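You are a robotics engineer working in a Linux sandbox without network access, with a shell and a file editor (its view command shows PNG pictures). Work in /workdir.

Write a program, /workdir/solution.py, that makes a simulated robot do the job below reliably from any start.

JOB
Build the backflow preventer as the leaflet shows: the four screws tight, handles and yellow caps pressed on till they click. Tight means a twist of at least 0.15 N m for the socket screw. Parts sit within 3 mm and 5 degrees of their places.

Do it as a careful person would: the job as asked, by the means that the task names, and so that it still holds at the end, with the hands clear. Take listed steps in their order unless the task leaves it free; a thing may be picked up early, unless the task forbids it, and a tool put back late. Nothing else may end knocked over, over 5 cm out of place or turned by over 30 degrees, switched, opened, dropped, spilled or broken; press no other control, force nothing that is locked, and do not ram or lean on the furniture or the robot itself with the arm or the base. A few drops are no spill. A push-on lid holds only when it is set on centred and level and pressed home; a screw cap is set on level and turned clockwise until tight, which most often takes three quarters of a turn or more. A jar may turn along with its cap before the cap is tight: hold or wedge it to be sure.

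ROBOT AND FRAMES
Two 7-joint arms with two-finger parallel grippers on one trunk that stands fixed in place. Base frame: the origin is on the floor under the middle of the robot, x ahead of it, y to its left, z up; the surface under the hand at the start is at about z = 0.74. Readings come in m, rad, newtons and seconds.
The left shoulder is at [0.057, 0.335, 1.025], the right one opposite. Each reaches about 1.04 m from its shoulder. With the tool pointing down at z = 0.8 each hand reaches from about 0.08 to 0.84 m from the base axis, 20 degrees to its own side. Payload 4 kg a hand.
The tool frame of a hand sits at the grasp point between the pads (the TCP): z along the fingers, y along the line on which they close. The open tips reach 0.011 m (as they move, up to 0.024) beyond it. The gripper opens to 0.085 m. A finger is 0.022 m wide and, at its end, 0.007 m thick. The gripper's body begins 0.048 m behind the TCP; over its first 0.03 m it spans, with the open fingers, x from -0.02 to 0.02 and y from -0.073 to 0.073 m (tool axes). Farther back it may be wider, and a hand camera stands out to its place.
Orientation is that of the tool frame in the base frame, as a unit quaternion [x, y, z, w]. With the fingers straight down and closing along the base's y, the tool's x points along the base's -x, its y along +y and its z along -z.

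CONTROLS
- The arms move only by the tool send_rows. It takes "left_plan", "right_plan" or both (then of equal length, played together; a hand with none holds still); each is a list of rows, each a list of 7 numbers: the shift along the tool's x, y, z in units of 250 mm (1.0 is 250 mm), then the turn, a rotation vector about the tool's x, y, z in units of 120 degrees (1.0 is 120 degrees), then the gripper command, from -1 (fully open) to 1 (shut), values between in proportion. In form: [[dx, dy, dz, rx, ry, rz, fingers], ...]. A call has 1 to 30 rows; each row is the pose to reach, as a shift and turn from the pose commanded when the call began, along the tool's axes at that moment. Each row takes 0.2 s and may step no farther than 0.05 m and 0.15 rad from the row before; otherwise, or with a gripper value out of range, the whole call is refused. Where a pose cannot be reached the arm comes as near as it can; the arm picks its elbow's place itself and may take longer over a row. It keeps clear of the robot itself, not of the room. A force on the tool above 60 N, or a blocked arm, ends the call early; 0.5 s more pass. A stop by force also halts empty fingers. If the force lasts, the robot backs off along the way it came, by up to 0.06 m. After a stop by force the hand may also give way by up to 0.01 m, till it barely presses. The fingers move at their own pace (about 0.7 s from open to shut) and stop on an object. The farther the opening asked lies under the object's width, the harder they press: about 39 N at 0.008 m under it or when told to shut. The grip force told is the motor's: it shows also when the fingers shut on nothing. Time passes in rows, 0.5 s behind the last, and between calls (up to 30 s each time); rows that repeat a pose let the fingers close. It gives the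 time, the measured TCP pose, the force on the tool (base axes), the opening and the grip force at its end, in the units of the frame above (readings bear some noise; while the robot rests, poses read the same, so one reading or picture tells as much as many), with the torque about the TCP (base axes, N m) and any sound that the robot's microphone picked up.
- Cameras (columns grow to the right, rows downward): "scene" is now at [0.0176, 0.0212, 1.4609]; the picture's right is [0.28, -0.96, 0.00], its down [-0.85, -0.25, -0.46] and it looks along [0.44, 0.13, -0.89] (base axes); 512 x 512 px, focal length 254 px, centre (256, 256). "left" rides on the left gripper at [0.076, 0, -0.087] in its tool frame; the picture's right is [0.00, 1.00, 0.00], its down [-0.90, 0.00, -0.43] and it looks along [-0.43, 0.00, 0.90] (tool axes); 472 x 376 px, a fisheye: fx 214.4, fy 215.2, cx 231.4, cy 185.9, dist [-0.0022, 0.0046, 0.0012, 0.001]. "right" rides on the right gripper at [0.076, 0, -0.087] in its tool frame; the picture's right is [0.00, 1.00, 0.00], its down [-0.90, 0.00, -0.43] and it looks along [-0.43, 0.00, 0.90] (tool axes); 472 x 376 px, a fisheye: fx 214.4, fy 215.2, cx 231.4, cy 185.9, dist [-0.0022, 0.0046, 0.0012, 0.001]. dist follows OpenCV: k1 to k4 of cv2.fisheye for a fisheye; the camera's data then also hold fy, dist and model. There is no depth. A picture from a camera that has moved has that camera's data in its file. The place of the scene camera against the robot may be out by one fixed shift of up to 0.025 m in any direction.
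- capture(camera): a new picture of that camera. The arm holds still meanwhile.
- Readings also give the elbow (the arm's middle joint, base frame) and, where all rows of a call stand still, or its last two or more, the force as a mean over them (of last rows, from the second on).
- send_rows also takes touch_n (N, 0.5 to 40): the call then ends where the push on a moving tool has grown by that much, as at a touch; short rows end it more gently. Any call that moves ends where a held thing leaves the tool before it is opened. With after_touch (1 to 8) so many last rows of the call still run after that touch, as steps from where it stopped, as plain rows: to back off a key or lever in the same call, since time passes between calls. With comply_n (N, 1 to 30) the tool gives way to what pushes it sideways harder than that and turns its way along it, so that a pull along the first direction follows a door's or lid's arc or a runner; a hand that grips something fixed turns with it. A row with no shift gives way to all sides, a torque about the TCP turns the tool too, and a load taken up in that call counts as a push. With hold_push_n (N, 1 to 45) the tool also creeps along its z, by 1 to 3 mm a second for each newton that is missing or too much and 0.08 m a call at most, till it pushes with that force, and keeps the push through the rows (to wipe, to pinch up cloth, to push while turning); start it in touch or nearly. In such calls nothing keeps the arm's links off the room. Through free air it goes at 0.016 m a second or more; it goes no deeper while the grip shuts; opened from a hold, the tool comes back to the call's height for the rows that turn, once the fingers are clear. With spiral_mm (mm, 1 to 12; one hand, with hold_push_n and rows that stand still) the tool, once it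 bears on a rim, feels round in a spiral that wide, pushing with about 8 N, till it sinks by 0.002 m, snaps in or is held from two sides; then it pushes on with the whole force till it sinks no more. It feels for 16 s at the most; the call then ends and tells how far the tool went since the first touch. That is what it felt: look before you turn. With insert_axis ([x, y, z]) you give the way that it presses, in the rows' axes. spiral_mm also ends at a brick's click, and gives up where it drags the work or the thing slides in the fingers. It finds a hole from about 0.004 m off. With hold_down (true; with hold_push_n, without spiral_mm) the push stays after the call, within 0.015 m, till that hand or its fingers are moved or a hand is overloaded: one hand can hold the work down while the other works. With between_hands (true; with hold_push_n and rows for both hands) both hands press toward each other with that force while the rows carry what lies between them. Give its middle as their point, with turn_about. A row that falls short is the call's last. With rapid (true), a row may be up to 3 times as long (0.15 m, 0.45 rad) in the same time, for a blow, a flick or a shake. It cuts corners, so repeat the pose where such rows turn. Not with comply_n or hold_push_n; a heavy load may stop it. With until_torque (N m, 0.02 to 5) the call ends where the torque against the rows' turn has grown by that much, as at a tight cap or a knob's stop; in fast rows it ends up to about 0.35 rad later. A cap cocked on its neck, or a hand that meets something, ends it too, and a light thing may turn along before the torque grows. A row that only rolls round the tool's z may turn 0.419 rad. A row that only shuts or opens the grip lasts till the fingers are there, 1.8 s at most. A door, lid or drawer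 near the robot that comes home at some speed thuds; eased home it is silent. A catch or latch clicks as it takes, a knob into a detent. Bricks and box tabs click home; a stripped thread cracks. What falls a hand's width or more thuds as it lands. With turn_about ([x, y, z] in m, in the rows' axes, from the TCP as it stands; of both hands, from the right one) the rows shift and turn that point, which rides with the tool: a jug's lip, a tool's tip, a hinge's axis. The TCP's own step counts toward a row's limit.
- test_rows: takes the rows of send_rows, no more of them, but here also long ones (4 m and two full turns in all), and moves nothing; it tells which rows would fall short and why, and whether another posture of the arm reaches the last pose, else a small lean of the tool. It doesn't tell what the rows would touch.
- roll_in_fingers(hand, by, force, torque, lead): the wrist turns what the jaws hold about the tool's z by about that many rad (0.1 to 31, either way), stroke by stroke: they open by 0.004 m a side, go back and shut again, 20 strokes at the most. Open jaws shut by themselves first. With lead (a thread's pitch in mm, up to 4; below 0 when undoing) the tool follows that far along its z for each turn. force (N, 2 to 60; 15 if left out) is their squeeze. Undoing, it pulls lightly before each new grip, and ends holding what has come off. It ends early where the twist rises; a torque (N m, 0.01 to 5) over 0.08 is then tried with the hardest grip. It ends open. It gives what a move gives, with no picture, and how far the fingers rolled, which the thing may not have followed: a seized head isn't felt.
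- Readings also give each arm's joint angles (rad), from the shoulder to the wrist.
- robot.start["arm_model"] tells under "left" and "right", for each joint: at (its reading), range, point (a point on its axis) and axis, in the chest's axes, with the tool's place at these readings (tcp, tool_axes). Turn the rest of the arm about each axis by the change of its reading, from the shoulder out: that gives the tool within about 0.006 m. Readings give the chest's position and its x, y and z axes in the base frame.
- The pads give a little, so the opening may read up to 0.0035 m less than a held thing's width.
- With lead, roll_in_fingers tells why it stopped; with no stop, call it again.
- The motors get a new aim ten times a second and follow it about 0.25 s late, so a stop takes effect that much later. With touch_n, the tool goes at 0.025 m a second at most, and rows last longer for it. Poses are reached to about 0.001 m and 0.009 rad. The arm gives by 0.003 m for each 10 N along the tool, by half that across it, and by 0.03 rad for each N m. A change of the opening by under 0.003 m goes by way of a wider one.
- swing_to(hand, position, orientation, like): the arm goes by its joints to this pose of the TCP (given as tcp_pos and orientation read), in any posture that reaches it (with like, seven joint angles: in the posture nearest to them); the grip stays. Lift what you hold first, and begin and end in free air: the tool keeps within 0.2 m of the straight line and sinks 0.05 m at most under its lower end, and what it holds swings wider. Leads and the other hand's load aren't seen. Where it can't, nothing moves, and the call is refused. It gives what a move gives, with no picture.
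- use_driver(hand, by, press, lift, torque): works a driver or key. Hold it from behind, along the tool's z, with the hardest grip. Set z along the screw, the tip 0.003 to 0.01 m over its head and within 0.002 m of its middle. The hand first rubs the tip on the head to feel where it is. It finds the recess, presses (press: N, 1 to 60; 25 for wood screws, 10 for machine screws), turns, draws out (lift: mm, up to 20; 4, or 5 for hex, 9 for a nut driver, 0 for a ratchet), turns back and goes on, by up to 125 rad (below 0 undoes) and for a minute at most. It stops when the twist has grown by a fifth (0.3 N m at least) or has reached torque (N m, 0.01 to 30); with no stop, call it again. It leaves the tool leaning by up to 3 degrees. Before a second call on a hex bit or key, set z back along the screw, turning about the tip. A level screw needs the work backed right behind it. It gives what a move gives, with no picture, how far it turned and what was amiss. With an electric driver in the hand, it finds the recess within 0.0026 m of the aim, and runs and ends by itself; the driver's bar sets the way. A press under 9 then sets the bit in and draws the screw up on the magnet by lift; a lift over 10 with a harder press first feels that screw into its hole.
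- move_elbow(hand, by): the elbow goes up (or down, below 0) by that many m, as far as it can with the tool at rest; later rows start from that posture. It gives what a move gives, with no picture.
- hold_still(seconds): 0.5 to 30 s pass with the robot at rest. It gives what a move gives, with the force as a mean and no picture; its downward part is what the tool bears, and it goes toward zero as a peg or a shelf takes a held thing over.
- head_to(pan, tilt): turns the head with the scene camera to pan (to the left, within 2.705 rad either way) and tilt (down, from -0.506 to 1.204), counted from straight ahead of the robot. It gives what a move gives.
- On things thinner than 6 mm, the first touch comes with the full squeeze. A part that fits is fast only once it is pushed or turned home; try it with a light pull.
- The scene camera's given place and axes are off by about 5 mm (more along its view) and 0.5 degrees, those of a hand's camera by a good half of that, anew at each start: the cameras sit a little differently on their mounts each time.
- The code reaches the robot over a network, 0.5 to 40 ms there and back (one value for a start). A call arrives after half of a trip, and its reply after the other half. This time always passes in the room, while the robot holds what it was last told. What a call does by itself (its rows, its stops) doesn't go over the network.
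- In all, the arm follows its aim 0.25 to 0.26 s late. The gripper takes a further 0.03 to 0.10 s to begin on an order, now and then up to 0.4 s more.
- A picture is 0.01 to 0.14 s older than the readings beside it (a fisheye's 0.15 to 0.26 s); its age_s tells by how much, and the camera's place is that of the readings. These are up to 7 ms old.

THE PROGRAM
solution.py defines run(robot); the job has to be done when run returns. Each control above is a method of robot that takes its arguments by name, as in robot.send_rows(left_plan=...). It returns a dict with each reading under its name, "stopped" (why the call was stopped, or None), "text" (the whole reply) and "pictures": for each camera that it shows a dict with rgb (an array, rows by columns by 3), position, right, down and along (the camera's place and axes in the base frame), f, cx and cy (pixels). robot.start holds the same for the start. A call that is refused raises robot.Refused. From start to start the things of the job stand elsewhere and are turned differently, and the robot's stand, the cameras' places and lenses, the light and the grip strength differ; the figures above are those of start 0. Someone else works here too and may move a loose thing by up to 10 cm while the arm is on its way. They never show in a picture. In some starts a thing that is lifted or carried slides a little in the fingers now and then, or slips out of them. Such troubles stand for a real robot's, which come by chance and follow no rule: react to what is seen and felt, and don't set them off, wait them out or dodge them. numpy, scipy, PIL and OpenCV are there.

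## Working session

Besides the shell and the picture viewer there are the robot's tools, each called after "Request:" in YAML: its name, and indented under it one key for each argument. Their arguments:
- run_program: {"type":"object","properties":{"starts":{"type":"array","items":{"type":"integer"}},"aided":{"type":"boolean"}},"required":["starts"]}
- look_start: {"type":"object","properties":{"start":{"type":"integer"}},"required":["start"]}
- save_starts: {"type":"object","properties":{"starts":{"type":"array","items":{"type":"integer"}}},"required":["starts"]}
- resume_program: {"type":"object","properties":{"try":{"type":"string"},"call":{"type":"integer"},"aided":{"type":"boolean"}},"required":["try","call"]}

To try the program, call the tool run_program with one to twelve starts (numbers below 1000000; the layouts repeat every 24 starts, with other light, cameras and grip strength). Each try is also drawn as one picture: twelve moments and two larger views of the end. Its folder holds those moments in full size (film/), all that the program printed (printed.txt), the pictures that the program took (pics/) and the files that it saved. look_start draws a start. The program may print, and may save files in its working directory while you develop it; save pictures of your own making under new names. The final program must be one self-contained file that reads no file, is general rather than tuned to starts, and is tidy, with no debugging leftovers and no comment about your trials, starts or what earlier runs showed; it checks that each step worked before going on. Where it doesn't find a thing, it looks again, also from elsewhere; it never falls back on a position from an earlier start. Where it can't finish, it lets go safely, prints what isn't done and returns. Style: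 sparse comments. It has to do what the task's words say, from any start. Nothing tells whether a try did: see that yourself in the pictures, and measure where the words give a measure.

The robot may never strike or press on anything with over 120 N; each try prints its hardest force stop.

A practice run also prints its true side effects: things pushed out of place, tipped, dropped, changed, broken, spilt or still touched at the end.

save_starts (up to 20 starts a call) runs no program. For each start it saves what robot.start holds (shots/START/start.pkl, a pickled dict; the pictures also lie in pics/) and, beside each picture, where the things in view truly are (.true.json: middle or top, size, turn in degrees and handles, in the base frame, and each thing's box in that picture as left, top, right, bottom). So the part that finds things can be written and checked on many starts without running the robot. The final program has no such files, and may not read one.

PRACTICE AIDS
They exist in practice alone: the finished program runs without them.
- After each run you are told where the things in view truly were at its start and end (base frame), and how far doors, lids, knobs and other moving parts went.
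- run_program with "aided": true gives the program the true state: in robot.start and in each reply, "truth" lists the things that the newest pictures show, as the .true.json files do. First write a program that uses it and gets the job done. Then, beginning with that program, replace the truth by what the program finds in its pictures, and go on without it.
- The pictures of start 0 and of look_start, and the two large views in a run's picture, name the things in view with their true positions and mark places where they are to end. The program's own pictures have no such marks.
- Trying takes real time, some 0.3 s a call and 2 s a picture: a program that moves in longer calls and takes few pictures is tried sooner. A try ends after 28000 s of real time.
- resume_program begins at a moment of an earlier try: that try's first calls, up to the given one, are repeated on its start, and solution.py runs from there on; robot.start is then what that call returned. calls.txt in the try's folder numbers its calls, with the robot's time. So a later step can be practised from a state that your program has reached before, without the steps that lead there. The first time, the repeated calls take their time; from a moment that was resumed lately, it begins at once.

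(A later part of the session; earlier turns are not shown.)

```bash
cd /workdir && cat src/c_vision.py src/d_arm.py
```

```text
# ---------------------------------------------------------------- pictures

class View:
    """A picture with its camera. The mount holds the camera's error: shift, then turn."""

    def __init__(self, picture, mount=np.zeros(6)):
        left, _, right = np.linalg.svd(np.array([picture[k] for k in ("right", "down", "along")]).T)
        self.given = frame(1000 * np.array(picture["position"]), left @ right)
        self.rgb = np.asarray(picture["rgb"], np.float32)
        self.focal = np.array([picture["f"], picture.get("fy", picture["f"])])
        self.centre = np.array([picture["cx"], picture["cy"]])
        self.fisheye = picture["dist"] if picture.get("model") == "fisheye" else None
        self.mount, self.blockers = mount, []
        self.free = self.inside(np.dstack(np.indices(self.rgb.shape[:2])[::-1])).astype(np.float32)
        self._field = self._white = None

    def camera(self, mount=None):
        mount = self.mount if mount is None else mount
        return self.given @ shifted(spin(*mount[3:]), mount[:3])

    @property
    def eye(self):
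        return self.camera()[:3, 3]

    def project(self, points, mount=None):
        q = apply(inverse(self.camera(mount)), points)
        if self.fisheye is None:
            scale = 1 / np.maximum(q[..., 2], 1)
        else:
            radius = np.maximum(np.hypot(q[..., 0], q[..., 1]), 1e-9)
            angle = np.arctan2(radius, q[..., 2])
            scale = angle * np.polyval([*self.fisheye[::-1], 1], angle ** 2) / radius
        return q[..., :2] * scale[..., None] * self.focal + self.centre

    def inside(self, pixels):
        height, width = self.rgb.shape[:2]
        within = (np.abs(pixels - (width / 2, height / 2)) < (width / 2 - 4, height / 2 - 4)).all(-1)
        return within & ((self.fisheye is None) | (np.linalg.norm(pixels - self.centre, axis=-1) < 225))

    def shows(self, point):
        return bool(self.sample(self.project(point[None]), self.free)[0] > 0.5)

    @property
    def white(self):
        """The colour of the table: the median of the greyish pixels."""
        if self._white is None:
            pixels = self.rgb[::3, ::3][self.free[::3, ::3] > 0]
            self._white = np.median(pixels[np.ptp(pixels, axis=1) <= 0.35 * pixels.max(1)], 0)
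        return self._white

    def block(self, shape, pose):
        """Leaves out what this shape covers."""
        self.blockers.append((shape, pose))
        covered = np.zeros(self.free.shape, np.uint8)
        for prism in shape.prisms:
            ring = rim(*prism[:5], 0, 3)[0]
            levels = np.linspace(prism[5], prism[6], 2 + int((prism[6] - prism[5]) / 2))
            for polygon in self.project(apply(pose, ring + levels[:, None, None] * UP)):
                cv2.fillPoly(covered, [polygon.round().astype(np.int32)], 1)
        self.free *= 1 - cv2.dilate(covered, np.ones((3, 3)))
        return self

    def sample(self, pixels, image=None):
        pixels = pixels.astype(np.float32)
        if pixels.ndim == 2:
            return self.sample(pixels[None], image)[0]
        return cv2.remap(self.rgb if image is None else image, pixels[..., 0], pixels[..., 1], cv2.INTER_CUBIC)

    def flatten(self, grid):
        """The picture on the points of grid, and where it shows them."""
        pixels = self.project(grid)
        return self.sample(pixels), self.sample(pixels, self.free) > 0.9

    def outline(self, shape, pose, others=()):
        """The edges of the placed shape that this picture can show, in the shape's own frame."""
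        eye = self.eye
        points, tangents = shape.outline(apply(inverse(pose), eye))
        world = apply(pose, points)
        seen = self.inside(self.project(world))
        for other, place in [*self.blockers, *others]:
            back = inverse(place)
            seen[seen] = ~other.hides(apply(back, world[seen]), apply(back, eye))
        return points[seen], tangents[seen]

    def trace(self, pose, points, tangents):
        pixels = self.project(apply(pose, points))
        along = self.project(apply(pose, points + 0.1 * tangents)) - pixels
        return pixels, along / np.maximum(np.linalg.norm(along, axis=-1, keepdims=True), 1e-9)

    def agreement(self, pixels, along):
        """From -1 to 1: whether the picture has an edge at these pixels that runs this way."""
        if self._field is None:
            field = edge_field(self.rgb)
            self._field = np.dstack([field.real, field.imag]).astype(np.float32)
        field = self.sample(pixels, self._field)
        return field[..., 0] * (along[..., 1] ** 2 - along[..., 0] ** 2) - 2 * field[..., 1] * along.prod(-1)

    def edges(self, pose, points, tangents, reach):
        """For each point: the edge found across it within reach px, its normal and a weight."""
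        pixels, along = self.trace(pose, points, tangents)
        normal = along[:, ::-1] * (1, -1)
        way = np.arange(-reach - 1.5, reach + 1.51, 0.25)
        across = pixels[:, None] + way[:, None] * normal[:, None]
        profile = sum(self.sample(across + side * along[:, None]) for side in (-0.8, 0, 0.8)) / 3
        slope = 4 * np.linalg.norm(ndimage.gaussian_filter1d(profile, 2.0, axis=1, order=1), axis=2)
        peak = np.zeros(slope.shape, bool)
        peak[:, 6:-6] = (slope[:, 6:-6] >= slope[:, 5:-7]) & (slope[:, 6:-6] > slope[:, 7:-5])
        best = np.argmax(peak * np.sqrt(slope) * np.exp(-0.5 * (way / reach) ** 2), 1).clip(1, len(way) - 2)
        before, top, after = (slope[np.arange(len(best)), best + k] for k in (-1, 0, 1))
        offset = way[best] + 0.25 * np.clip(0.5 * (before - after) / np.minimum(before - 2 * top + after, -1e-6), -1, 1)
        weight = peak.any(1) * (top > 5) * np.minimum(top / 25, 1)
        return pixels + offset[:, None] * normal, normal, weight


def plane(pose, half_x, half_y, step):
    """A grid of points in the xy plane of pose; rows run along y."""
    x, y = np.meshgrid(np.arange(-half_x, half_x + 0.01, step), np.arange(-half_y, half_y + 0.01, step))
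    return apply(pose, np.dstack([x, y, 0 * x]))


def edge_field(image, blur=0.8):
    """Edge direction as a doubled angle, of length up to one whatever the contrast."""
    image = np.log(np.maximum(image, 0) + 25)
    slope = (ndimage.gaussian_filter(image, (blur, blur, 0), (0, 1, 0))
             + 1j * ndimage.gaussian_filter(image, (blur, blur, 0), (1, 0, 0)))
    return (slope ** 2).sum(2) / ((np.abs(slope) ** 2).sum(2) + (0.05 / blur) ** 2)


def stencil(points, values, step):
    half = int(np.abs(points[:, :2]).max() / step) + 2
    kernel = np.zeros((2 * half + 1, 2 * half + 1), complex)
    column, row = np.round(points[:, :2] / step).astype(int).T + half
    np.add.at(kernel, (row, column), values / len(points))
    return kernel


def edge_match(field, points, tangents, step):
    """How well level edges, centred on each cell in turn, agree with a flattened edge field."""
    kernel = stencil(points, -(tangents[:, 0] + 1j * tangents[:, 1]) ** 2, step)
    return sum(cv2.filter2D(part(field).astype(np.float32), -1, part(kernel).astype(np.float32),
                            borderType=cv2.BORDER_CONSTANT) for part in (np.real, np.imag))


def fit(views, shape, place, spread, reaches, others=(), mount=None):
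    """Finds the numbers for which the shape at place(numbers) lies on the edges in the views.

    spread says how far from zero each may be; with mount, the last six correct the camera."""
    scale = np.diag(np.array(spread, float))[:, np.flatnonzero(spread)]
    scaled = np.zeros(scale.shape[1])
    for reach in reaches:
        pose = place(scale @ scaled)
        found = []
        for view in views:
            points, tangents = view.outline(shape, pose, others)
            if len(points):
                found.append((view, points, *view.edges(pose, points, tangents, reach)))

        def errors(trial):
            moved = place(scale @ trial)
            camera = None if mount is None else (scale @ trial)[-6:]
            return np.concatenate([weight * ((view.project(apply(moved, points), camera) - edge) * normal).sum(1)
                                   for view, points, edge, normal, weight in found] + [0.3 * trial])

        scaled = least_squares(errors, scaled, loss="cauchy", f_scale=max(0.3, reach / 5), max_nfev=8).x
        if mount is not None:
            mount[:] = (scale @ scaled)[-6:]
    return scale @ scaled


# ---------------------------------------------------------------- arms

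UPPER_ARM, FOREARM, WRIST = 420.8, 314.5, 309.6
CAMERA = np.array([76.3, 0.0, -86.6])
TCP_IN_CAMERA = np.array([0.0, 31.6, 111.0])
OPEN = 85.0
TURN_UNIT = math.radians(120)


def tool(position, yaw, tilt=0.0):
    """A hand pose with a level closing line. At yaw 0 the camera is on the robot's side; tilt lowers it."""
    return at(*position, yaw) @ spin(y=PI - tilt)


def fingertip(gap):
    """How far the fingers reach beyond the TCP."""
    return float(np.interp(gap, (0, 15, 31, 44, 56, 70, 85), (23.9, 24.1, 23.4, 21.9, 19.6, 16, 11)))


def jaws(gap):
    tip, half = fingertip(gap), gap / 2
    prisms = [slab(20, 38, -80, -48)]
    for side in (-1, 1):
        prisms += [slab(11, 3.5, tip - 40, tip, y=side * (half + 3.5)),
                   slab(11, 6.4, tip - 40, tip - 7, y=side * (half + 6.4)),
                   slab(12.5, 11, tip - 44, tip - 39, y=side * (half + 11)),
                   slab(14, 15, tip - 48, tip - 43, y=side * (half + 15)),
                   slab(14, 17.5, tip - 56, tip - 47, y=side * (half + 17.5)),
                   slab(19.5, 9, -60, tip - 55, y=side * (half * 0.6 + 10)),
                   slab(14, 13, -100, tip - 56, y=side * (half * 0.45 + 44))]
    return prisms


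@lru_cache(maxsize=None)
def hand_shape(gap):
    return Shape(jaws(gap) + [disc(40, -160, -78), disc(48, -360, -160), slab(30, 15, -135, -83, x=67),
                              slab(14, 22, -122, -83, x=-43), slab(15, 44, -170, -140, x=63)])


def hand_view(picture, pose, gap, mount):
    """The camera is placed from the tool's reading, so that both hands see in one frame."""
    axes = np.array([picture[k] for k in ("right", "down", "along")]).T
    view = View(dict(picture, position=(pose[:3, 3] - axes @ TCP_IN_CAMERA) / 1000), mount)
    return view.block(Shape(jaws(gap)), pose)


def between(start, end, step=40.0, turn=None, turn_step=0.13):
    """Poses from start (left out) to end, turning about the vertical by turn, else the short way round."""
    turn = wrapped(heading(end) - heading(start)) if turn is None else turn
    rest = Rotation.from_matrix((inverse(start) @ at(yaw=-turn) @ end)[:3, :3]).as_rotvec()
    count = max(1, math.ceil(distance(start, end) / step), math.ceil(math.hypot(turn, *rest) / turn_step))
    return [frame(start[:3, 3] + s * (end - start)[:3, 3], (at(yaw=s * turn) @ start @ spin(*s * rest))[:3, :3])
            for s in np.arange(1, count + 1) / count]


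@dataclass
class Load:
    part: object
    held: np.ndarray    # its pose in the hand
    width: float


class Arm:
    def __init__(self, robot, side):
        self.robot, self.side, self.sign = robot, side, 1 if side == "left" else -1
        points = robot.start["arm_model"][side]["point"]
        self.shoulder = 1000 * (np.array([*points[0][:2], points[1][2]]) + robot.start["chest position"])
        self.mount = np.zeros(6)
        self.command, self.load, self.heard = -1.0, None, ""
        self.read(robot.start)

    def read(self, reply):
        self.reply = reply  #D
        self.stopped = reply["stopped"]
        self.heard += str(reply.get("heard", ""))
        self.pose = frame(1000 * np.array(reply[self.side + "_tcp_pos"]),
                          Rotation.from_quat(reply[self.side + "_orientation"]).as_matrix())
        self.gap = 1000 * reply[self.side + "_finger_gap"]
        self.elbow = 1000 * np.array(reply[self.side + "_elbow"])
        self.force = np.array(reply.get(self.side + "_mean force", reply[self.side + "_ft_force"]))

    def call(self, control, **arguments):
        try:
            self.read(control(**arguments))
        except self.robot.Refused as refusal:
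            raise Failed(f"the robot refused a move: {refusal}") from None
        if self.load and (self.gap < self.load.width - 4.5 or "left the tool" in (self.stopped or "")):
            load, self.load = self.load, None
            self.fingers(load.width + 7)
            raise Missing(f"the {load.part.kind.name} slipped out of the fingers")

    def look(self):
        picture = self.robot.capture(camera=self.side)["pictures"][self.side]
        return hand_view(picture, self.pose, self.gap, self.mount)

    def ring(self, pose):
        """The wrist as seen from the shoulder, and the level distances at which it may be."""
        wrist = pose[:3, 3] - WRIST * pose[:3, 2] - self.shoulder
        return wrist, max(255, 135 + 0.75 * wrist[2]), math.sqrt(max(724 ** 2 - wrist[2] ** 2, 0))

    def spare_reach(self, pose):
        wrist, near, far = self.ring(pose)
        return min(math.hypot(*wrist[:2]) - near, far - math.hypot(*wrist[:2]))

    def pulled_in(self, pose):
        wrist, near, far = self.ring(pose)
        level = math.hypot(*wrist[:2])
        return shifted(pose, wrist * (1, 1, 0) * (np.clip(level, near + 0.1, far - 0.1) / level - 1))

    def top_elbow(self, pose):
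        wrist = self.ring(pose)[0]
        span = np.linalg.norm(wrist)
        along = (UPPER_ARM ** 2 - FOREARM ** 2 + span ** 2) / (2 * span)
        up = UP - wrist * wrist[2] / span ** 2
        return wrist * along / span + up / np.linalg.norm(up) * math.sqrt(max(UPPER_ARM ** 2 - along ** 2, 0))

    def spare_turn(self, pose):
        """How far the wrist's joints are from their stops when the elbow is up."""
        forearm = (self.ring(pose)[0] - self.top_elbow(pose)) @ pose[:3, :3] / FOREARM
        bend = math.acos(np.clip(forearm[2], -1, 1))
        return min(abs(math.atan2(forearm[1], -forearm[0])), 3 * (2.04 - bend), 2 * bend)

    def rows(self, poses):
        steps = [inverse(self.pose) @ pose for pose in poses]
        return [[*(step[:3, 3] / 250), *(Rotation.from_matrix(step[:3, :3]).as_rotvec() / TURN_UNIT)]
                for step in steps]

    def send(self, rows, **options):
        plan = [[*map(float, row), self.command][:7] for row in rows]
        self.call(self.robot.send_rows, **{self.side + "_plan": plan}, **options)

    def follow(self, poses, settle=2, **options):
        """Goes through the poses; any stop that was not asked for is a failure."""
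        poses = [p for a, b in zip([self.pose] + poses, poses) for p in between(a, b, 46, turn_step=0.14)]
        setbacks = 0
        while poses:
            some, poses = between(self.pose, poses[0], 48, turn_step=0.145) + poses[1:20], poses[20:]
            self.send(self.rows(some + some[-1:] * (0 if poses else settle)), **options)
            if "left the tool" in (self.stopped or ""):
                poses = some[min(range(len(some)), key=lambda k: distance(some[k], self.pose)):] + poses
            elif self.stopped and options:
                return
            elif self.stopped:
                raise Failed(f"the {self.side} arm was stopped: {self.stopped}")
            elif distance(self.pose, some[-1]) > 12 or angle_between(self.pose, some[-1]) > 0.06:
                poses.insert(0, some[-1])
            else:
                continue
            setbacks += 1
            if setbacks > 2 or np.linalg.norm(self.force) > 8:
                raise Failed(f"the {self.side} arm fell short")

    def move(self, pose, step=40.0, **options):
        self.follow(between(self.pose, pose, step), **options)

    def align(self, pose, point=(0, 0, 0), tolerance=0.35):
        """Brings a point that rides with the tool exactly to where pose puts it."""
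        for attempt in range(7):
            if np.linalg.norm(self.force) > 8:
                raise Failed(f"something is in the {self.side} hand's way")
            error = apply(pose, point) - apply(self.pose, point)
            if math.hypot(*error[:2]) < tolerance + 0.03 * attempt and abs(error[2]) < 0.8 \
                    and angle_between(self.pose, pose) < 0.012:
                return
            aim = pose if angle_between(self.pose, pose) > 0.006 else self.pose
            self.move(shifted(aim, apply(self.pose, point) - apply(aim, point) + error * (0.7 if attempt else 1)),
                      settle=0)

    def across(self, goal):
        """The direct way to goal within reach, turning the way round that suits the wrist."""
        short = wrapped(heading(goal) - heading(self.pose))
        ways = [[self.pulled_in(pose) for pose in between(self.pose, goal, turn=turn)]
                for turn in (short, short - math.copysign(2 * PI, short))]
        return max(ways, key=lambda way: min(0.45, *map(self.spare_turn, way)))

    def glide(self, goal):
        self.follow(self.across(self.pulled_in(goal)))
        self.raise_elbow()

    def level(self, height, step=12.0, settle=0):
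        """Up or down to this height, as straight as the reach allows."""
        goal = shifted(self.pose, (height - self.pose[2, 3]) * UP)
        self.follow([self.pulled_in(pose) for pose in between(self.pose, goal, step)], settle)

    def aim_fingers(self, gap):
        self.command = float(np.clip(1 - 2 * gap / OPEN, -1, 1))

    def fingers(self, gap):
        self.aim_fingers(gap)
        self.send([[0] * 6])

    def roll(self, angle, **options):
        count = math.ceil(abs(angle) / 0.4)
        self.send([[0, 0, 0, 0, 0, s * angle / TURN_UNIT] for s in np.arange(1, count + 1) / count], **options)

    def ratchet(self, count, stroke, lead):
        """Shuts the fingers, rolls clockwise, opens them as they were and rolls back, count times."""
        rows, shares = [], np.linspace(0, 1, 5)
        for k in range(count):
            rows += [[0, 0, (k + s) * lead / 250, 0, 0, s * stroke / TURN_UNIT, 1] for s in shares]
            rows += [[0, 0, (k + 1) * lead / 250, 0, 0, s * stroke / TURN_UNIT] for s in shares[::-1]]
        self.send(rows)

    def relax(self):
        """Gives way until the tool bears next to nothing."""
        for _ in range(3):
            self.call(self.robot.hold_still, seconds=0.5)
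            if np.linalg.norm(self.force) < 2.5:
                return
            self.send(self.rows([shifted(self.pose, self.force * (0.15, 0.15, 0.3))]))

    def swing(self, pose, joints):
        self.call(self.robot.swing_to, hand=self.side, position=(pose[:3, 3] / 1000).tolist(), like=joints,
                  orientation=Rotation.from_matrix(pose[:3, :3]).as_quat().tolist())

    def raise_elbow(self):
        missing = self.shoulder[2] + self.top_elbow(self.pose)[2] - self.elbow[2]
        if missing > 12:
            self.call(self.robot.move_elbow, hand=self.side, by=float(missing - 2) / 1000)

    def azimuth(self, point):
        return math.atan2(point[1] - self.shoulder[1], point[0] - self.shoulder[0])

    def rest_pose(self):
        return tool((400, 580 * self.sign, 1000), PI + 0.63 * self.sign)

    def unfold(self):
        """From any posture in free air to the rest pose, with the elbow up."""
        self.swing(self.rest_pose(), [-0.63, 0.32, 0, 1.55, 0, 1.27, 0])
```

```bash
cd /workdir && cat src/e_finding.py
```

```text
# ---------------------------------------------------------------- finding the bench

AREA = 260, 420


def ramp(value, low, high):
    return np.clip((value - low) / (high - low), 0, 1)


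def tints(image, white):
    """Log colour channels against the white of the picture."""
    logs = np.log(np.maximum(image, 0) + 12) - np.log(white + 12)
    return logs[..., 0], logs[..., 1], logs[..., 2]


def find_body(view):
    """The body's rough pose in a picture of the head camera, and how well the brass fits it."""
    grid = plane(at(600, 0, TABLE + 45), 600, 700, 4)
    image, seen = view.flatten(grid)
    red, green, blue = tints(image, view.white)
    brass = (ramp(red - blue, 0.3, 0.65) * ramp(green - blue, 0.1, 0.3) * ramp(red - green, 0, 0.1) * seen)
    best = (-1, None)
    for yaw in np.radians(np.arange(-88, 89, 2)):
        x, y, _ = np.moveaxis(np.abs(plane(at(yaw=-yaw), 200, 200, 4)), -1, 0)
        body = ((x < 16) & (y < 170)) | ((x < 28) & (y < 69))
        beside = (x > 26) & (x < 55) & (y < 190) & ~body
        score = cv2.filter2D(brass, -1, body / body.sum() - 0.7 * beside / beside.sum(),
                             borderType=cv2.BORDER_CONSTANT)
        cell = np.unravel_index(score.argmax(), score.shape)
        if score[cell] > best[0]:
            best = score[cell], at(*grid[cell][:2], TABLE + FLANGE_HEIGHT, yaw) @ at(12, 0)
    return best


def find_flange(views, guess):
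    grid = plane(guess, 110, 150, 1.5)
    fields = [(edge_field(image, 1.3) * seen, seen) for image, seen in (view.flatten(grid) for view in views)]
    field = sum(f for f, _ in fields) / np.maximum(sum(seen for _, seen in fields), 2)
    points, tangents = FLANGE.outline(1e4 * UP)
    best = (-1, None)
    for yaw in np.radians(np.arange(-10, 11, 2)):
        score = edge_match(field, apply(at(yaw=yaw), points), apply(at(yaw=yaw), tangents), 1.5)
        cell = np.unravel_index(score.argmax(), score.shape)
        if score[cell] > best[0]:
            best = score[cell], at(*grid[cell], heading(guess) + yaw)
    return best


def calibrate(views, body, mount, spread):
    """Fits a camera's mount and the body's pose to the flange together."""
    numbers = fit(views, FLANGE, lambda n: body @ at(*n[:4]), [*spread, 3, 3, 3, 0.006, 0.006, 0.006],
                  (6, 4, 3, 2, 1.5, 1.5), mount=mount)
    return body @ at(*numbers[:4])


def find_leaflet(views, body):
    """The leaflet is the leaning plane behind the body on which the views' print coincides."""
    prints = []
    for view in views:
        grey = np.log(view.rgb.mean(2) + 12)
        detail = ndimage.gaussian_filter(grey, 2, (0, 1))
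        prints.append(view.free * detail / np.sqrt(ndimage.gaussian_filter(detail ** 2, 6) + 0.0002))
    sheet = plane(spin(y=LEAFLET_LEAN - PI / 2) @ at(85, -20), 70, 190, 5)

    def foot(away, yaw):
        return body @ at(away, 0, -FLANGE_HEIGHT, yaw)

    def match(trial):
        samples = [view.sample(view.project(apply(foot(*trial), sheet)), p) for view, p in zip(views, prints)]
        return np.mean(sum(samples) ** 2 - sum(s ** 2 for s in samples))

    away, yaw = max(product(range(25, 220, 6), np.arange(-0.5, 0.51, 0.04)), key=match)
    best = max(product(away + np.arange(-4, 5, 2), yaw + np.arange(-0.03, 0.031, 0.015)), key=match)
    return match(best), foot(*best)


def find_clutter(views, area):
    """Points above the grey table that look coloured from all sides: blocks, tubes and tools."""
    coloured = [(np.ptp(tints(view.rgb, view.white), axis=0) > 0.38).astype(np.float32) for view in views]
    cloud = []
    for height in range(4, 140, 10):
        grid = plane(area @ at(z=height), *AREA, 4)
        votes = seen_by = 0
        for view, mask in zip(views, coloured):
            pixels = view.project(grid)
            seen = view.sample(pixels, view.free) > 0.9
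            votes, seen_by = votes + seen * (view.sample(pixels, mask) > 0.5), seen_by + seen
        cloud.append(grid[(seen_by >= 3) & (votes >= 0.8 * seen_by)])
    return np.vstack(cloud)


# ---------------------------------------------------------------- finding the parts

def redness(red, green, blue):
    return ramp(red - green, 0.1, 0.4) * ramp(blue - green, -0.45, -0.25)


def yellowness(red, green, blue):
    return ramp(np.minimum(red, green) - blue, 0.15, 0.5) * ramp(green - red, -0.4, -0.25)


def orangeness(red, green, blue):
    return ramp(red - green, 0.05, 0.25) * ramp(green - blue, 0.15, 0.35)


def blueness(red, green, blue):
    return ramp(blue - red, 0.25, 0.55)


def greenness(red, green, blue):
    return ramp(green - np.maximum(red, blue), 0.04, 0.15)


def greyness(red, green, blue):
    return ramp(np.maximum(np.abs(red - blue), np.abs(red - green)), 0.5, 0.3)


def paleness(red, green, blue):
    return greyness(red, green, blue) * ramp(green, -1.2, -0.7)


def darkness(red, green, blue):
    return greyness(red, green, blue) * ramp(green, -0.2, -0.6)


def around(radius, z):
    return [(radius * math.cos(a), radius * math.sin(a), z) for a in np.arange(8) * PI / 4]


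def plate_spots(z):
    return [(x, y, z) for x in (-22, 22) for y in (-42, 0, 42)] + [(0, y, z) for y in (-62, -48, 48, 62)]


@dataclass(eq=False)
class Grip:
    width: float
    pose: np.ndarray    # of the tool, on the upright part
    cost: float
    plain: bool


def grips(width, tip, low, high, twists=(0,), cost=0):
    """Grips with the fingertips at height tip and the pads between low and high: tilted, shifted and twisted."""
    pad = [(x, 0, -z) for x in np.arange(-10.75, 11, 0.5) for z in np.arange(0.25, 30, 0.5)]
    found = []
    for tilt in (0, -0.15, 0.15, -0.25, -0.3, 0.3, -0.45, 0.45, -0.6, 0.6, -0.75, -0.95, -1.15):
        tips = tool((0, 0, max(tip, low + 11 * abs(math.sin(tilt)))), 0, tilt)
        x, _, z = apply(tips, pad).T
        covered = x[z < high]
        for shift, twist in product((0, -5, 5, -9, 9), twists):
            offset = shift - covered.mean()
            if np.sum(np.abs(covered + offset) < 1) >= min(24, 5 * (high - low)):
                pose = at(yaw=twist) @ shifted(tips, (offset, 0, 0)) @ at(z=-fingertip(width))
                found.append(Grip(width, pose, cost + 7 * abs(tilt) + (shift / 4) ** 2 + 3 * abs(twist),
                                  not (shift or twist or cost or tilt == -0.25 or tilt < -0.7)))
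    return found


def slant_grips(shape, width, low, high, twist=0):
    """Grips from all sides on the stretch of a part from low to high, for setting it back on its feet."""
    stretch = np.arange(low + 0.25, high, 0.5)[:, None] * UP
    found = []
    for tilt, across, deep in product(np.arange(-14, 15) * PI / 16, (0, -4, 4, -7, 7), (3, 6)):
        pose = at(yaw=twist) @ tool((0, 0, (low + high) / 2), 0, tilt) @ at(across, 0, deep - fingertip(width))
        x, _, z = apply(inverse(pose), stretch).T
        contact = 0.5 * np.sum((np.abs(x) < 10) & (z < fingertip(width) - 1))
        if abs(tilt) > 0.3 and contact >= 4 \
                and hand_shape(width + 2).signed_distance(apply(inverse(pose), shape.hull)).min() > 0:
            found.append(Grip(width, pose, 6 + max(10 - contact, 0) + abs(across) / 5 + (deep < 5), False))
    return found


@dataclass(eq=False)
class Kind:
    name: str
    shape: Shape
    colour: object
    spots: list         # where its colour shows
    level: float        # height of its clearest rim
    grips: list = ()
    places: list = ()   # on the body
    home: float = 0.0   # height of its foot there
    entry: float = 0.0  # lift at which it meets its counterpart
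    hover: float = 0.0  # lift at which it is clear of the body
    rest: float = 0.0   # height of its foot on the bench
    falls: list = ()    # other ways to rest: tilt, and height of the clearest edges
    stretch: tuple = ()  # where it can be gripped then
    round: bool = True
    clicks: bool = False

    def __post_init__(self):
        self.spots, self.points = np.array(self.spots, float), self.shape.surface()
        self.plain_grips = [grip for grip in self.grips if grip.plain]
        self.middle = self.points[:, 2].max() / 2 * UP
        self.stances = [(at(z=self.rest), self.rest + self.level)]
        for tilt, level in self.falls:
            pose = spin(y=tilt) @ frame(-self.middle)
            self.stances.append((shifted(pose, -self.shape.lowest(pose) * UP), level))

    @cached_property
    def slant_grips(self):
        return slant_grips(self.shape, *self.stretch) if self.stretch else []

    def tinted(self, image, white):
        """How much each pixel has this colour. Glare pales it, and a burnt-out pixel may be yellow."""
        channels = np.array(tints(image, white))
        boosted = channels + 2.5 * ramp(image.max(-1), 190, 235) * (channels - channels.mean(0))
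        burnt = (self.colour is yellowness) * 0.6 * ramp(np.minimum(image[..., 0], image[..., 1]), 240, 252)
        return np.max([self.colour(*channels), self.colour(*boosted), burnt], 0)


KINDS = {kind.name: kind for kind in (
    Kind("seat", SEAT, paleness, around(12, 19.5), 19.5, grips(31, 11.5, 11, 19.5), BORES, -10, 10, 22,
         falls=[(PI / 2, 17)], stretch=(31, 0, 19.5)),
    Kind("poppet", POPPET, redness, around(10.5, 15.2) + around(3, 31.8), 15.2, grips(14.8, 19, 17, 31.8),
         BORES, -2, 11.5, 15, falls=[(1.16, 14), (1.9, 11), (PI, 19)], stretch=(14.8, 18, 31.8)),
    Kind("gasket", GASKET, greenness, plate_spots(3.2), 3.2,
         grips(55.8, -1.5, -6, 3.2) + grips(55.8, 0.9, 0.9, 3.2, cost=5), [(0, 0)], 0, 9.5, 34,
         rest=18, falls=[(0, 3.2)], round=False),
    Kind("cover", COVER, darkness, plate_spots(7), 7, grips(56, 2, 1.3, 7), [(0, 0)], 3, 6.5, 31, round=False),
    Kind("screw", SCREW, paleness, around(5, 33), 33, grips(13, 24.5, 21, 33), SCREW_HOLES, -1, 17.3, 21,
         falls=[(1.45, 6), (PI, 7.7)], stretch=(13, 25.3, 33)),
    Kind("handle", HANDLE, blueness, around(5, 18) + [(0, y, 16.5) for y in (-22, -15, 15, 22)], 16.5,
         grips(18, 5, 2, 18, (0, -0.3, 0.3)) + grips(52.8, 11.5, 9, 16.5, (PI / 2,)), STEMS, -3, 10, 14,
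         falls=[(PI / 2, 11), (PI, 16)], stretch=(52.8, 2.3, 16.5, PI / 2), round=False, clicks=True),
    Kind("cap", CAP, yellowness, around(5, 15.6) + around(4, 4)[::2], 15.6, grips(16, 5, 2, 15.6), COCKS, -3, 10, 14,
         falls=[(1.52, 9), (PI, 15.6)], stretch=(16, 0, 15.6), clicks=True))}
BLOCK = Kind("key in its block", KEY_IN_BLOCK, orangeness, [(x, y, 121.5) for x in (-36, -12, 12, 36) for y in (-4, 4)],
             121.5, round=False)
KEY = Kind("key", Shape([disc(3.3, 0, 84), disc(7, 84, 100), slab(48, 8, 100, 116)]), None, [], 116,
           entry=32, hover=40, round=False)


@dataclass(eq=False)
class Part:
    kind: Kind
    pose: np.ndarray
    examined: bool = False

    @property
    def middle(self):
        return apply(self.pose, self.kind.middle)

    @property
    def upright(self):
        return self.pose[2, 2] > 0.97

    @property
    def points(self):
        return apply(self.pose, self.kind.points)

    def overlaps(self, other):
        """Whether the middle of one lies over or under the other."""
        return any(a.kind.shape.signed_distance(apply(inverse(a.pose), b.middle + np.arange(-40, 41)[:, None] * UP)).min()
                   < 3 for a, b in ((self, other), (other, self)))

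    def level(self):
        """Turns it about its axis till its y is level, as the fingers will."""
        if lean(self.pose) > (0.01 if self.kind.round else 0.8):
            self.pose = self.pose @ at(yaw=wrapped(2 * math.atan2(self.pose[2, 1], self.pose[2, 0])) / 2)


def sharpness(view, point):
    """How much a view counts for a thing at this point: near and steep views count most."""
    way = view.eye - point
    span = np.linalg.norm(way, axis=-1)
    return (200 / np.maximum(span, 170)) ** 2 * (way[..., 2] / span) ** 2


def likeness(views, kind, pose, others=()):
    """From 0 to 1: how well the views show this part at this pose; and how much they could tell."""
    edges = colour = weights = 0
    for view in views:
        points, tangents = view.outline(kind.shape, pose, others)
        spots = view.project(apply(pose, kind.spots))
        if len(points) < 12:
            continue
        shown = view.inside(spots)
        weight = sharpness(view, pose[:3, 3]) * shown.mean() * len(points)
        edges += weight * view.agreement(*view.trace(pose, points, tangents)).mean()
        colour += weight * (kind.tinted(view.sample(spots), view.white) * shown).sum() / max(shown.sum(), 1)
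        weights += weight
    return (max(edges, 0) / weights * ramp(colour / weights, 0.15, 0.7) if weights else 0), weights


@dataclass(eq=False)
class Sighting(Part):
    score: float = 0.0
    rank: float = 0.0   # favours the pose that explains more edges


def refine(views, kind, pose, reaches=(3, 2, 1.5), others=(), free=0.0):
    """Fits a part's pose to the views: on its level, or with free also in height and tilt."""
    middle = apply(pose, kind.middle)
    views = sorted(views, key=lambda view: -sharpness(view, middle) * view.shows(apply(pose, kind.level * UP)))[:5]

    def place(numbers):
        return shifted(turned(pose, middle, numbers[3:6]), numbers[:3]) @ at(yaw=numbers[6])

    spread = [5, 5, 5 * free, 0.2 * free, 0.2 * free, 0.15 * (lean(pose) > 0.1), 0.1 * (not kind.round)]
    fitted = place(fit(views, kind.shape, place, spread, reaches, others))
    score, weight = likeness(views, kind, fitted, others)
    return Sighting(kind, fitted, score=score, rank=score * weight ** 0.3)


def propose(views, kind, stance, level, area, half_x, half_y, count, step=1.5):
    """The likeliest poses of a part that rests in this stance on a level area."""
    grid = plane(area @ at(z=level), half_x, half_y, step)
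    field = colour = total = 0
    for view in views:
        image, seen = view.flatten(grid)
        weight = ndimage.binary_erosion(seen, iterations=2) * sharpness(view, grid)
        field, total = field + weight * edge_field(image, 1.0), total + weight
        colour = colour + weight * kind.tinted(image, view.white)
    field, colour = field / (total + 0.05), (colour / (total + 0.01)).astype(np.float32)
    points, tangents = kind.shape.outline(apply(inverse(stance), 1e4 * UP))
    points, tangents, spots = apply(stance, points), tangents @ stance[:3, :3].T, apply(stance, kind.spots)
    lying = lean(stance) > 0.1
    near = np.abs(points[:, 2] - level) < (8 if lying else 2.5)
    spots = spots[(spots[:, 2] > level - 1) | (stance[2, 2] < 0.99)]
    yaws = np.arange(0, 2 * PI if lying else 0.01 if kind.round else PI, 3.0 / np.abs(points[:, :2]).max())
    scores = []
    for yaw in yaws:
        turn = at(yaw=yaw)
        tinted = cv2.filter2D(colour, -1, stencil(apply(turn, spots), 1, step).real.astype(np.float32))
        scores.append(edge_match(field, apply(turn, points[near]), apply(turn, tangents[near]), step)
                      * ramp(tinted, 0.1, 0.7))
    best, turns = np.max(scores, 0), np.argmax(scores, 0)
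    peaks = np.argwhere((best == ndimage.maximum_filter(best, 9)) & (best > 0.1))
    poses = [at(*grid[row, column][:2], area[2, 3], heading(area) + yaws[turns[row, column]])
             for row, column in sorted(peaks, key=lambda cell: -best[tuple(cell)])[:count]]
    return [pose @ at(yaw=turn) @ stance for pose in poses for turn in ((0, PI) if lying else (0,))]


def distinct(sightings, known=()):
    """The sightings, best first, that lie apart from the known parts and from better ones."""
    chosen = []
    for sighting in sightings:
        if not any(sighting.overlaps(other) for other in [*known, *chosen]):
            chosen.append(sighting)
    return chosen


def find_parts(views, area):
    """The key and the parts that stand on the bench."""
    found = [refine(views, kind, pose) for kind in (BLOCK, *KINDS.values())
             for pose in propose(views, kind, *kind.stances[0], area, *AREA, 3 * len(kind.places) + 2)]
    globals()['FOUND'] = [(p.score, p) for p in found]  #D
    parts = []
    for part in distinct(sorted(found, key=lambda part: -part.score)):
        if part.score > 0.28 and sum(p.kind is part.kind for p in parts) < max(len(part.kind.places), 1):
            parts.append(part)
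            log('   found', part.kind.name, '%.2f' % part.score, part.pose[:3, 3], '%.0f' % np.degrees(heading(part.pose)))  #D
    return parts


def find_slide(view, hand, load):
    """The held part's pose in the hand if the view shows that it has slid, else None."""
    shape, offset = (KEY_BAR, BAR_ON_KEY) if load.part.kind is KEY else (load.part.kind.shape, np.eye(4))
    pads = (fingertip(load.width) - 5) * UP

    def slid(x, z, turn):
        return shifted(turned(load.held, pads, (0, turn, 0)), (x, 0, z))

    def match(numbers):
        pose = hand @ slid(*numbers) @ offset
        points, tangents = view.outline(shape, pose)
        return view.agreement(*view.trace(pose, points, tangents)).mean() if len(points) > 12 else 0

    def settle(start, spread, reaches):
        return start + fit([view], shape, lambda n: hand @ slid(*start + n) @ offset, spread, reaches)

    def worth(numbers):
        return match(numbers) - 0.0015 * (numbers[0] ** 2 + numbers[1] ** 2) - 0.3 * numbers[2] ** 2

    starts = [np.array([0.82 * shift, 0.58 * shift, turn]) for shift in np.arange(-5, 5.1, 1.25)
              for turn in np.arange(-0.36, 0.37, 0.09)]
    best = max((settle(start, [0.5, 0.5, 0.05], (2, 1.5)) for start in sorted(starts, key=worth)[-4:]), key=worth)
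    still = max((np.array([0.82 * shift, 0.58 * shift, turn]) for shift in (-0.8, -0.4, 0, 0.4, 0.8)
                 for turn in (-0.04, 0, 0.04)), key=match)
    log('   in hand', load.part.kind.name, best * (1, 1, 57.3), 'match %.2f worth %.2f still %.2f' % (match(best), worth(best), match(still)))  #D
    globals()['SLIDE'] = best, worth(best), match(still), slid(*best)  #D
    return slid(*best) if worth(best) > max(match(still) + 0.08, 0.3) else None
```

```bash
cd /workdir && cat src/f_planning.py
```

```text
# ---------------------------------------------------------------- planning

LOOK_BACK = 50.0


class Surroundings:
    """Points to keep clear of near a place: those of known things, and those of clutter, which are less sure."""

    def __init__(self, known, clutter, centre):
        known, clutter = (cloud[np.linalg.norm(cloud[:, :2] - centre[:2], axis=1) < 220] for cloud in (known, clutter))
        self.cloud = np.vstack([known, clutter]).T.astype(np.float32, order="C")
        self.known = len(known)

    def clearances(self, shape, pose, limit=7.0):
        back = inverse(pose).astype(np.float32)
        local = back[:3, :3] @ self.cloud + back[:3, 3:]
        near = np.flatnonzero(shape.may_be_near(local, limit))
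        gaps = shape.signed_distance(local[:, near].T)
        return gaps[near < self.known].min(initial=limit), gaps[near >= self.known].min(initial=limit)

    def cost(self, shape, poses):
        worst = 0
        for pose in poses:
            known, clutter = self.clearances(shape, pose)
            if known < 0.5:
                return math.inf
            worst = max(worst, (7 - known) ** 2 / 8 + 2 / known - 2 / 7 + min((7 - clutter) ** 2 / 12, 15))
        return worst


@dataclass
class Option:
    cost: float = math.inf
    arm: Arm = None
    grasp: np.ndarray = None
    width: float = 0.0
    margin: float = 0.0
    leave: np.ndarray = None
    release: np.ndarray = None


def cheapest(options):
    return min(options, key=lambda option: option.cost, default=Option())


def posture_cost(arm, poses):
    reach = min(map(arm.spare_reach, poses))
    turn = min(map(arm.spare_turn, poses)) if reach > 0 else 0
    if turn < 0.55:
        return math.inf
    twist = abs(wrapped(heading(poses[0]) - arm.azimuth(poses[0][:3, 3]) - PI))
    return 4 * max(1.1 - turn, 0) + max(20 - reach, 0) / 10 + 0.3 * twist


def best_of_each(arms, kind, pose, grips, way_from, rate):
    """For each arm and grip, the best option over all turns of the hand about the part at pose."""
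    best = defaultdict(Option)
    for grip, yaw in product(grips, np.arange(24) * PI / 12 if kind.round else (PI / 2, -PI / 2)):
        way = way_from(pose @ at(yaw=yaw) @ grip.pose)
        costs = {arm: posture_cost(arm, way[:2]) for arm in arms}
        if any(cost < best[arm, grip].cost for arm, cost in costs.items()):
            option = rate(way, grip.width)
            for arm, cost in costs.items():
                best[arm, grip] = cheapest([best[arm, grip], replace(option, cost=option.cost + cost, arm=arm)])
    return best


def way_out(grasp):
    """A grasp, the pose from which the hand looks at it, and others that it passes on leaving."""
    back = [grasp @ at(z=-step) for step in (0, LOOK_BACK, 12, 28)]
    return back + [shifted(back[1], height * UP) for height in (30, 60)]


def hidden(part, eye, built):
    """The share of a part's top that the built things cover."""
    spots = apply(part.pose, part.kind.spots)
    return np.any([shape.hides(apply(inverse(pose), spots), apply(inverse(pose), eye)) for shape, pose in built],
                  0).mean()


def grasps(arms, part, built, surroundings, grips, margins=(14,)):
    near = [(shape, pose) for shape, pose in built if shape in (BODY, COVER)]

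    def leaving(way):
        return 0.3 * surroundings.cost(part.kind.shape, [pose @ inverse(way[0]) @ part.pose for pose in way[1:]])

    def rate(way, width):
        cost, margin = min((surroundings.cost(hand_shape(width + m), way) + (14 - m) / 3, m) for m in margins)
        if cost == math.inf:
            return Option()
        unseen, carrying = 8 * hidden(part, apply(way[1], CAMERA), near), leaving(way)
        if carrying > 1:
            upward = [shifted(way[0], height * UP) for height in (0, 60, 12, 28, 90)]
            if leaving(upward) < carrying - 0.5:
                way, carrying = upward, leaving(upward)
        if cost or carrying:
            cost = max(cost, surroundings.cost(hand_shape(width), way))
        return Option(cost + unseen + carrying, None, way[0], width, margin, way[1])

    return best_of_each(arms, part.kind, part.pose, grips, way_out, rate)


def releases(arms, kind, place, surroundings, grips):
    return best_of_each(arms, kind, place, grips,
                        lambda pose: [shifted(pose, lift * UP) for lift in (0, kind.hover + 8, 70)],
                        lambda way, width: Option(surroundings.cost(hand_shape(width + 7), way), grasp=way[0]))


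def combine(picks, puts, current, care=1.0):
    return cheapest(replace(pick, release=puts[arm, grip].grasp,
                            cost=pick.cost + puts[arm, grip].cost + care * grip.cost + (arm is not current))
                    for (arm, grip), pick in picks.items())


def best_drag(arms, part, surroundings):
    """How to draw a part out of a corner with the shut fingers' lower edge on its top."""
    kind, hand = part.kind, hand_shape(0)
    top = apply(part.pose, kind.shape.prisms[:, 6].max() * UP)
    middle = -11 if kind.name == "seat" else 0
    ways = []
    for angle in np.arange(24) * PI / 12:
        shift = 45 * np.array([math.cos(angle), math.sin(angle), 0])
        if all(surroundings.clearances(kind.shape, shifted(part.pose, s * shift))[0] > 0.5 for s in (0.15, 0.3, 0.6)):
            room = min(surroundings.clearances(kind.shape, shifted(part.pose, shift), 40))
            ways.append(((40 - room) / 4, shift))
    options, ways = [], sorted(ways, key=lambda way: way[0])[:3]
    for tilt, yaw, beyond, aside in product((-0.5, -0.8, -1.0, -1.15), np.arange(36) * PI / 18, (1.5, -1),
                                            (0, -4, 4, -6.5, 6.5)):
        press = at(*top, yaw) @ tool((-middle - beyond, aside, 0), 0, tilt) @ at(11, 0, -fingertip(0))
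        cost = surroundings.cost(hand, way_out(press)) + 3 * abs(tilt) + abs(aside) / 6 + (beyond < 0)
        for arm, (cramped, shift) in product(arms, ways if cost < math.inf else ()):
            way = [shifted(press, s * shift) for s in (0, 0.3, 0.6, 1)]
            total = cost + cramped + posture_cost(arm, way + way_out(press)[1:2]) + surroundings.cost(hand, way[1:]) / 2
            options.append(Option(total, arm, press, release=way[-1]))
    return cheapest(options)
```

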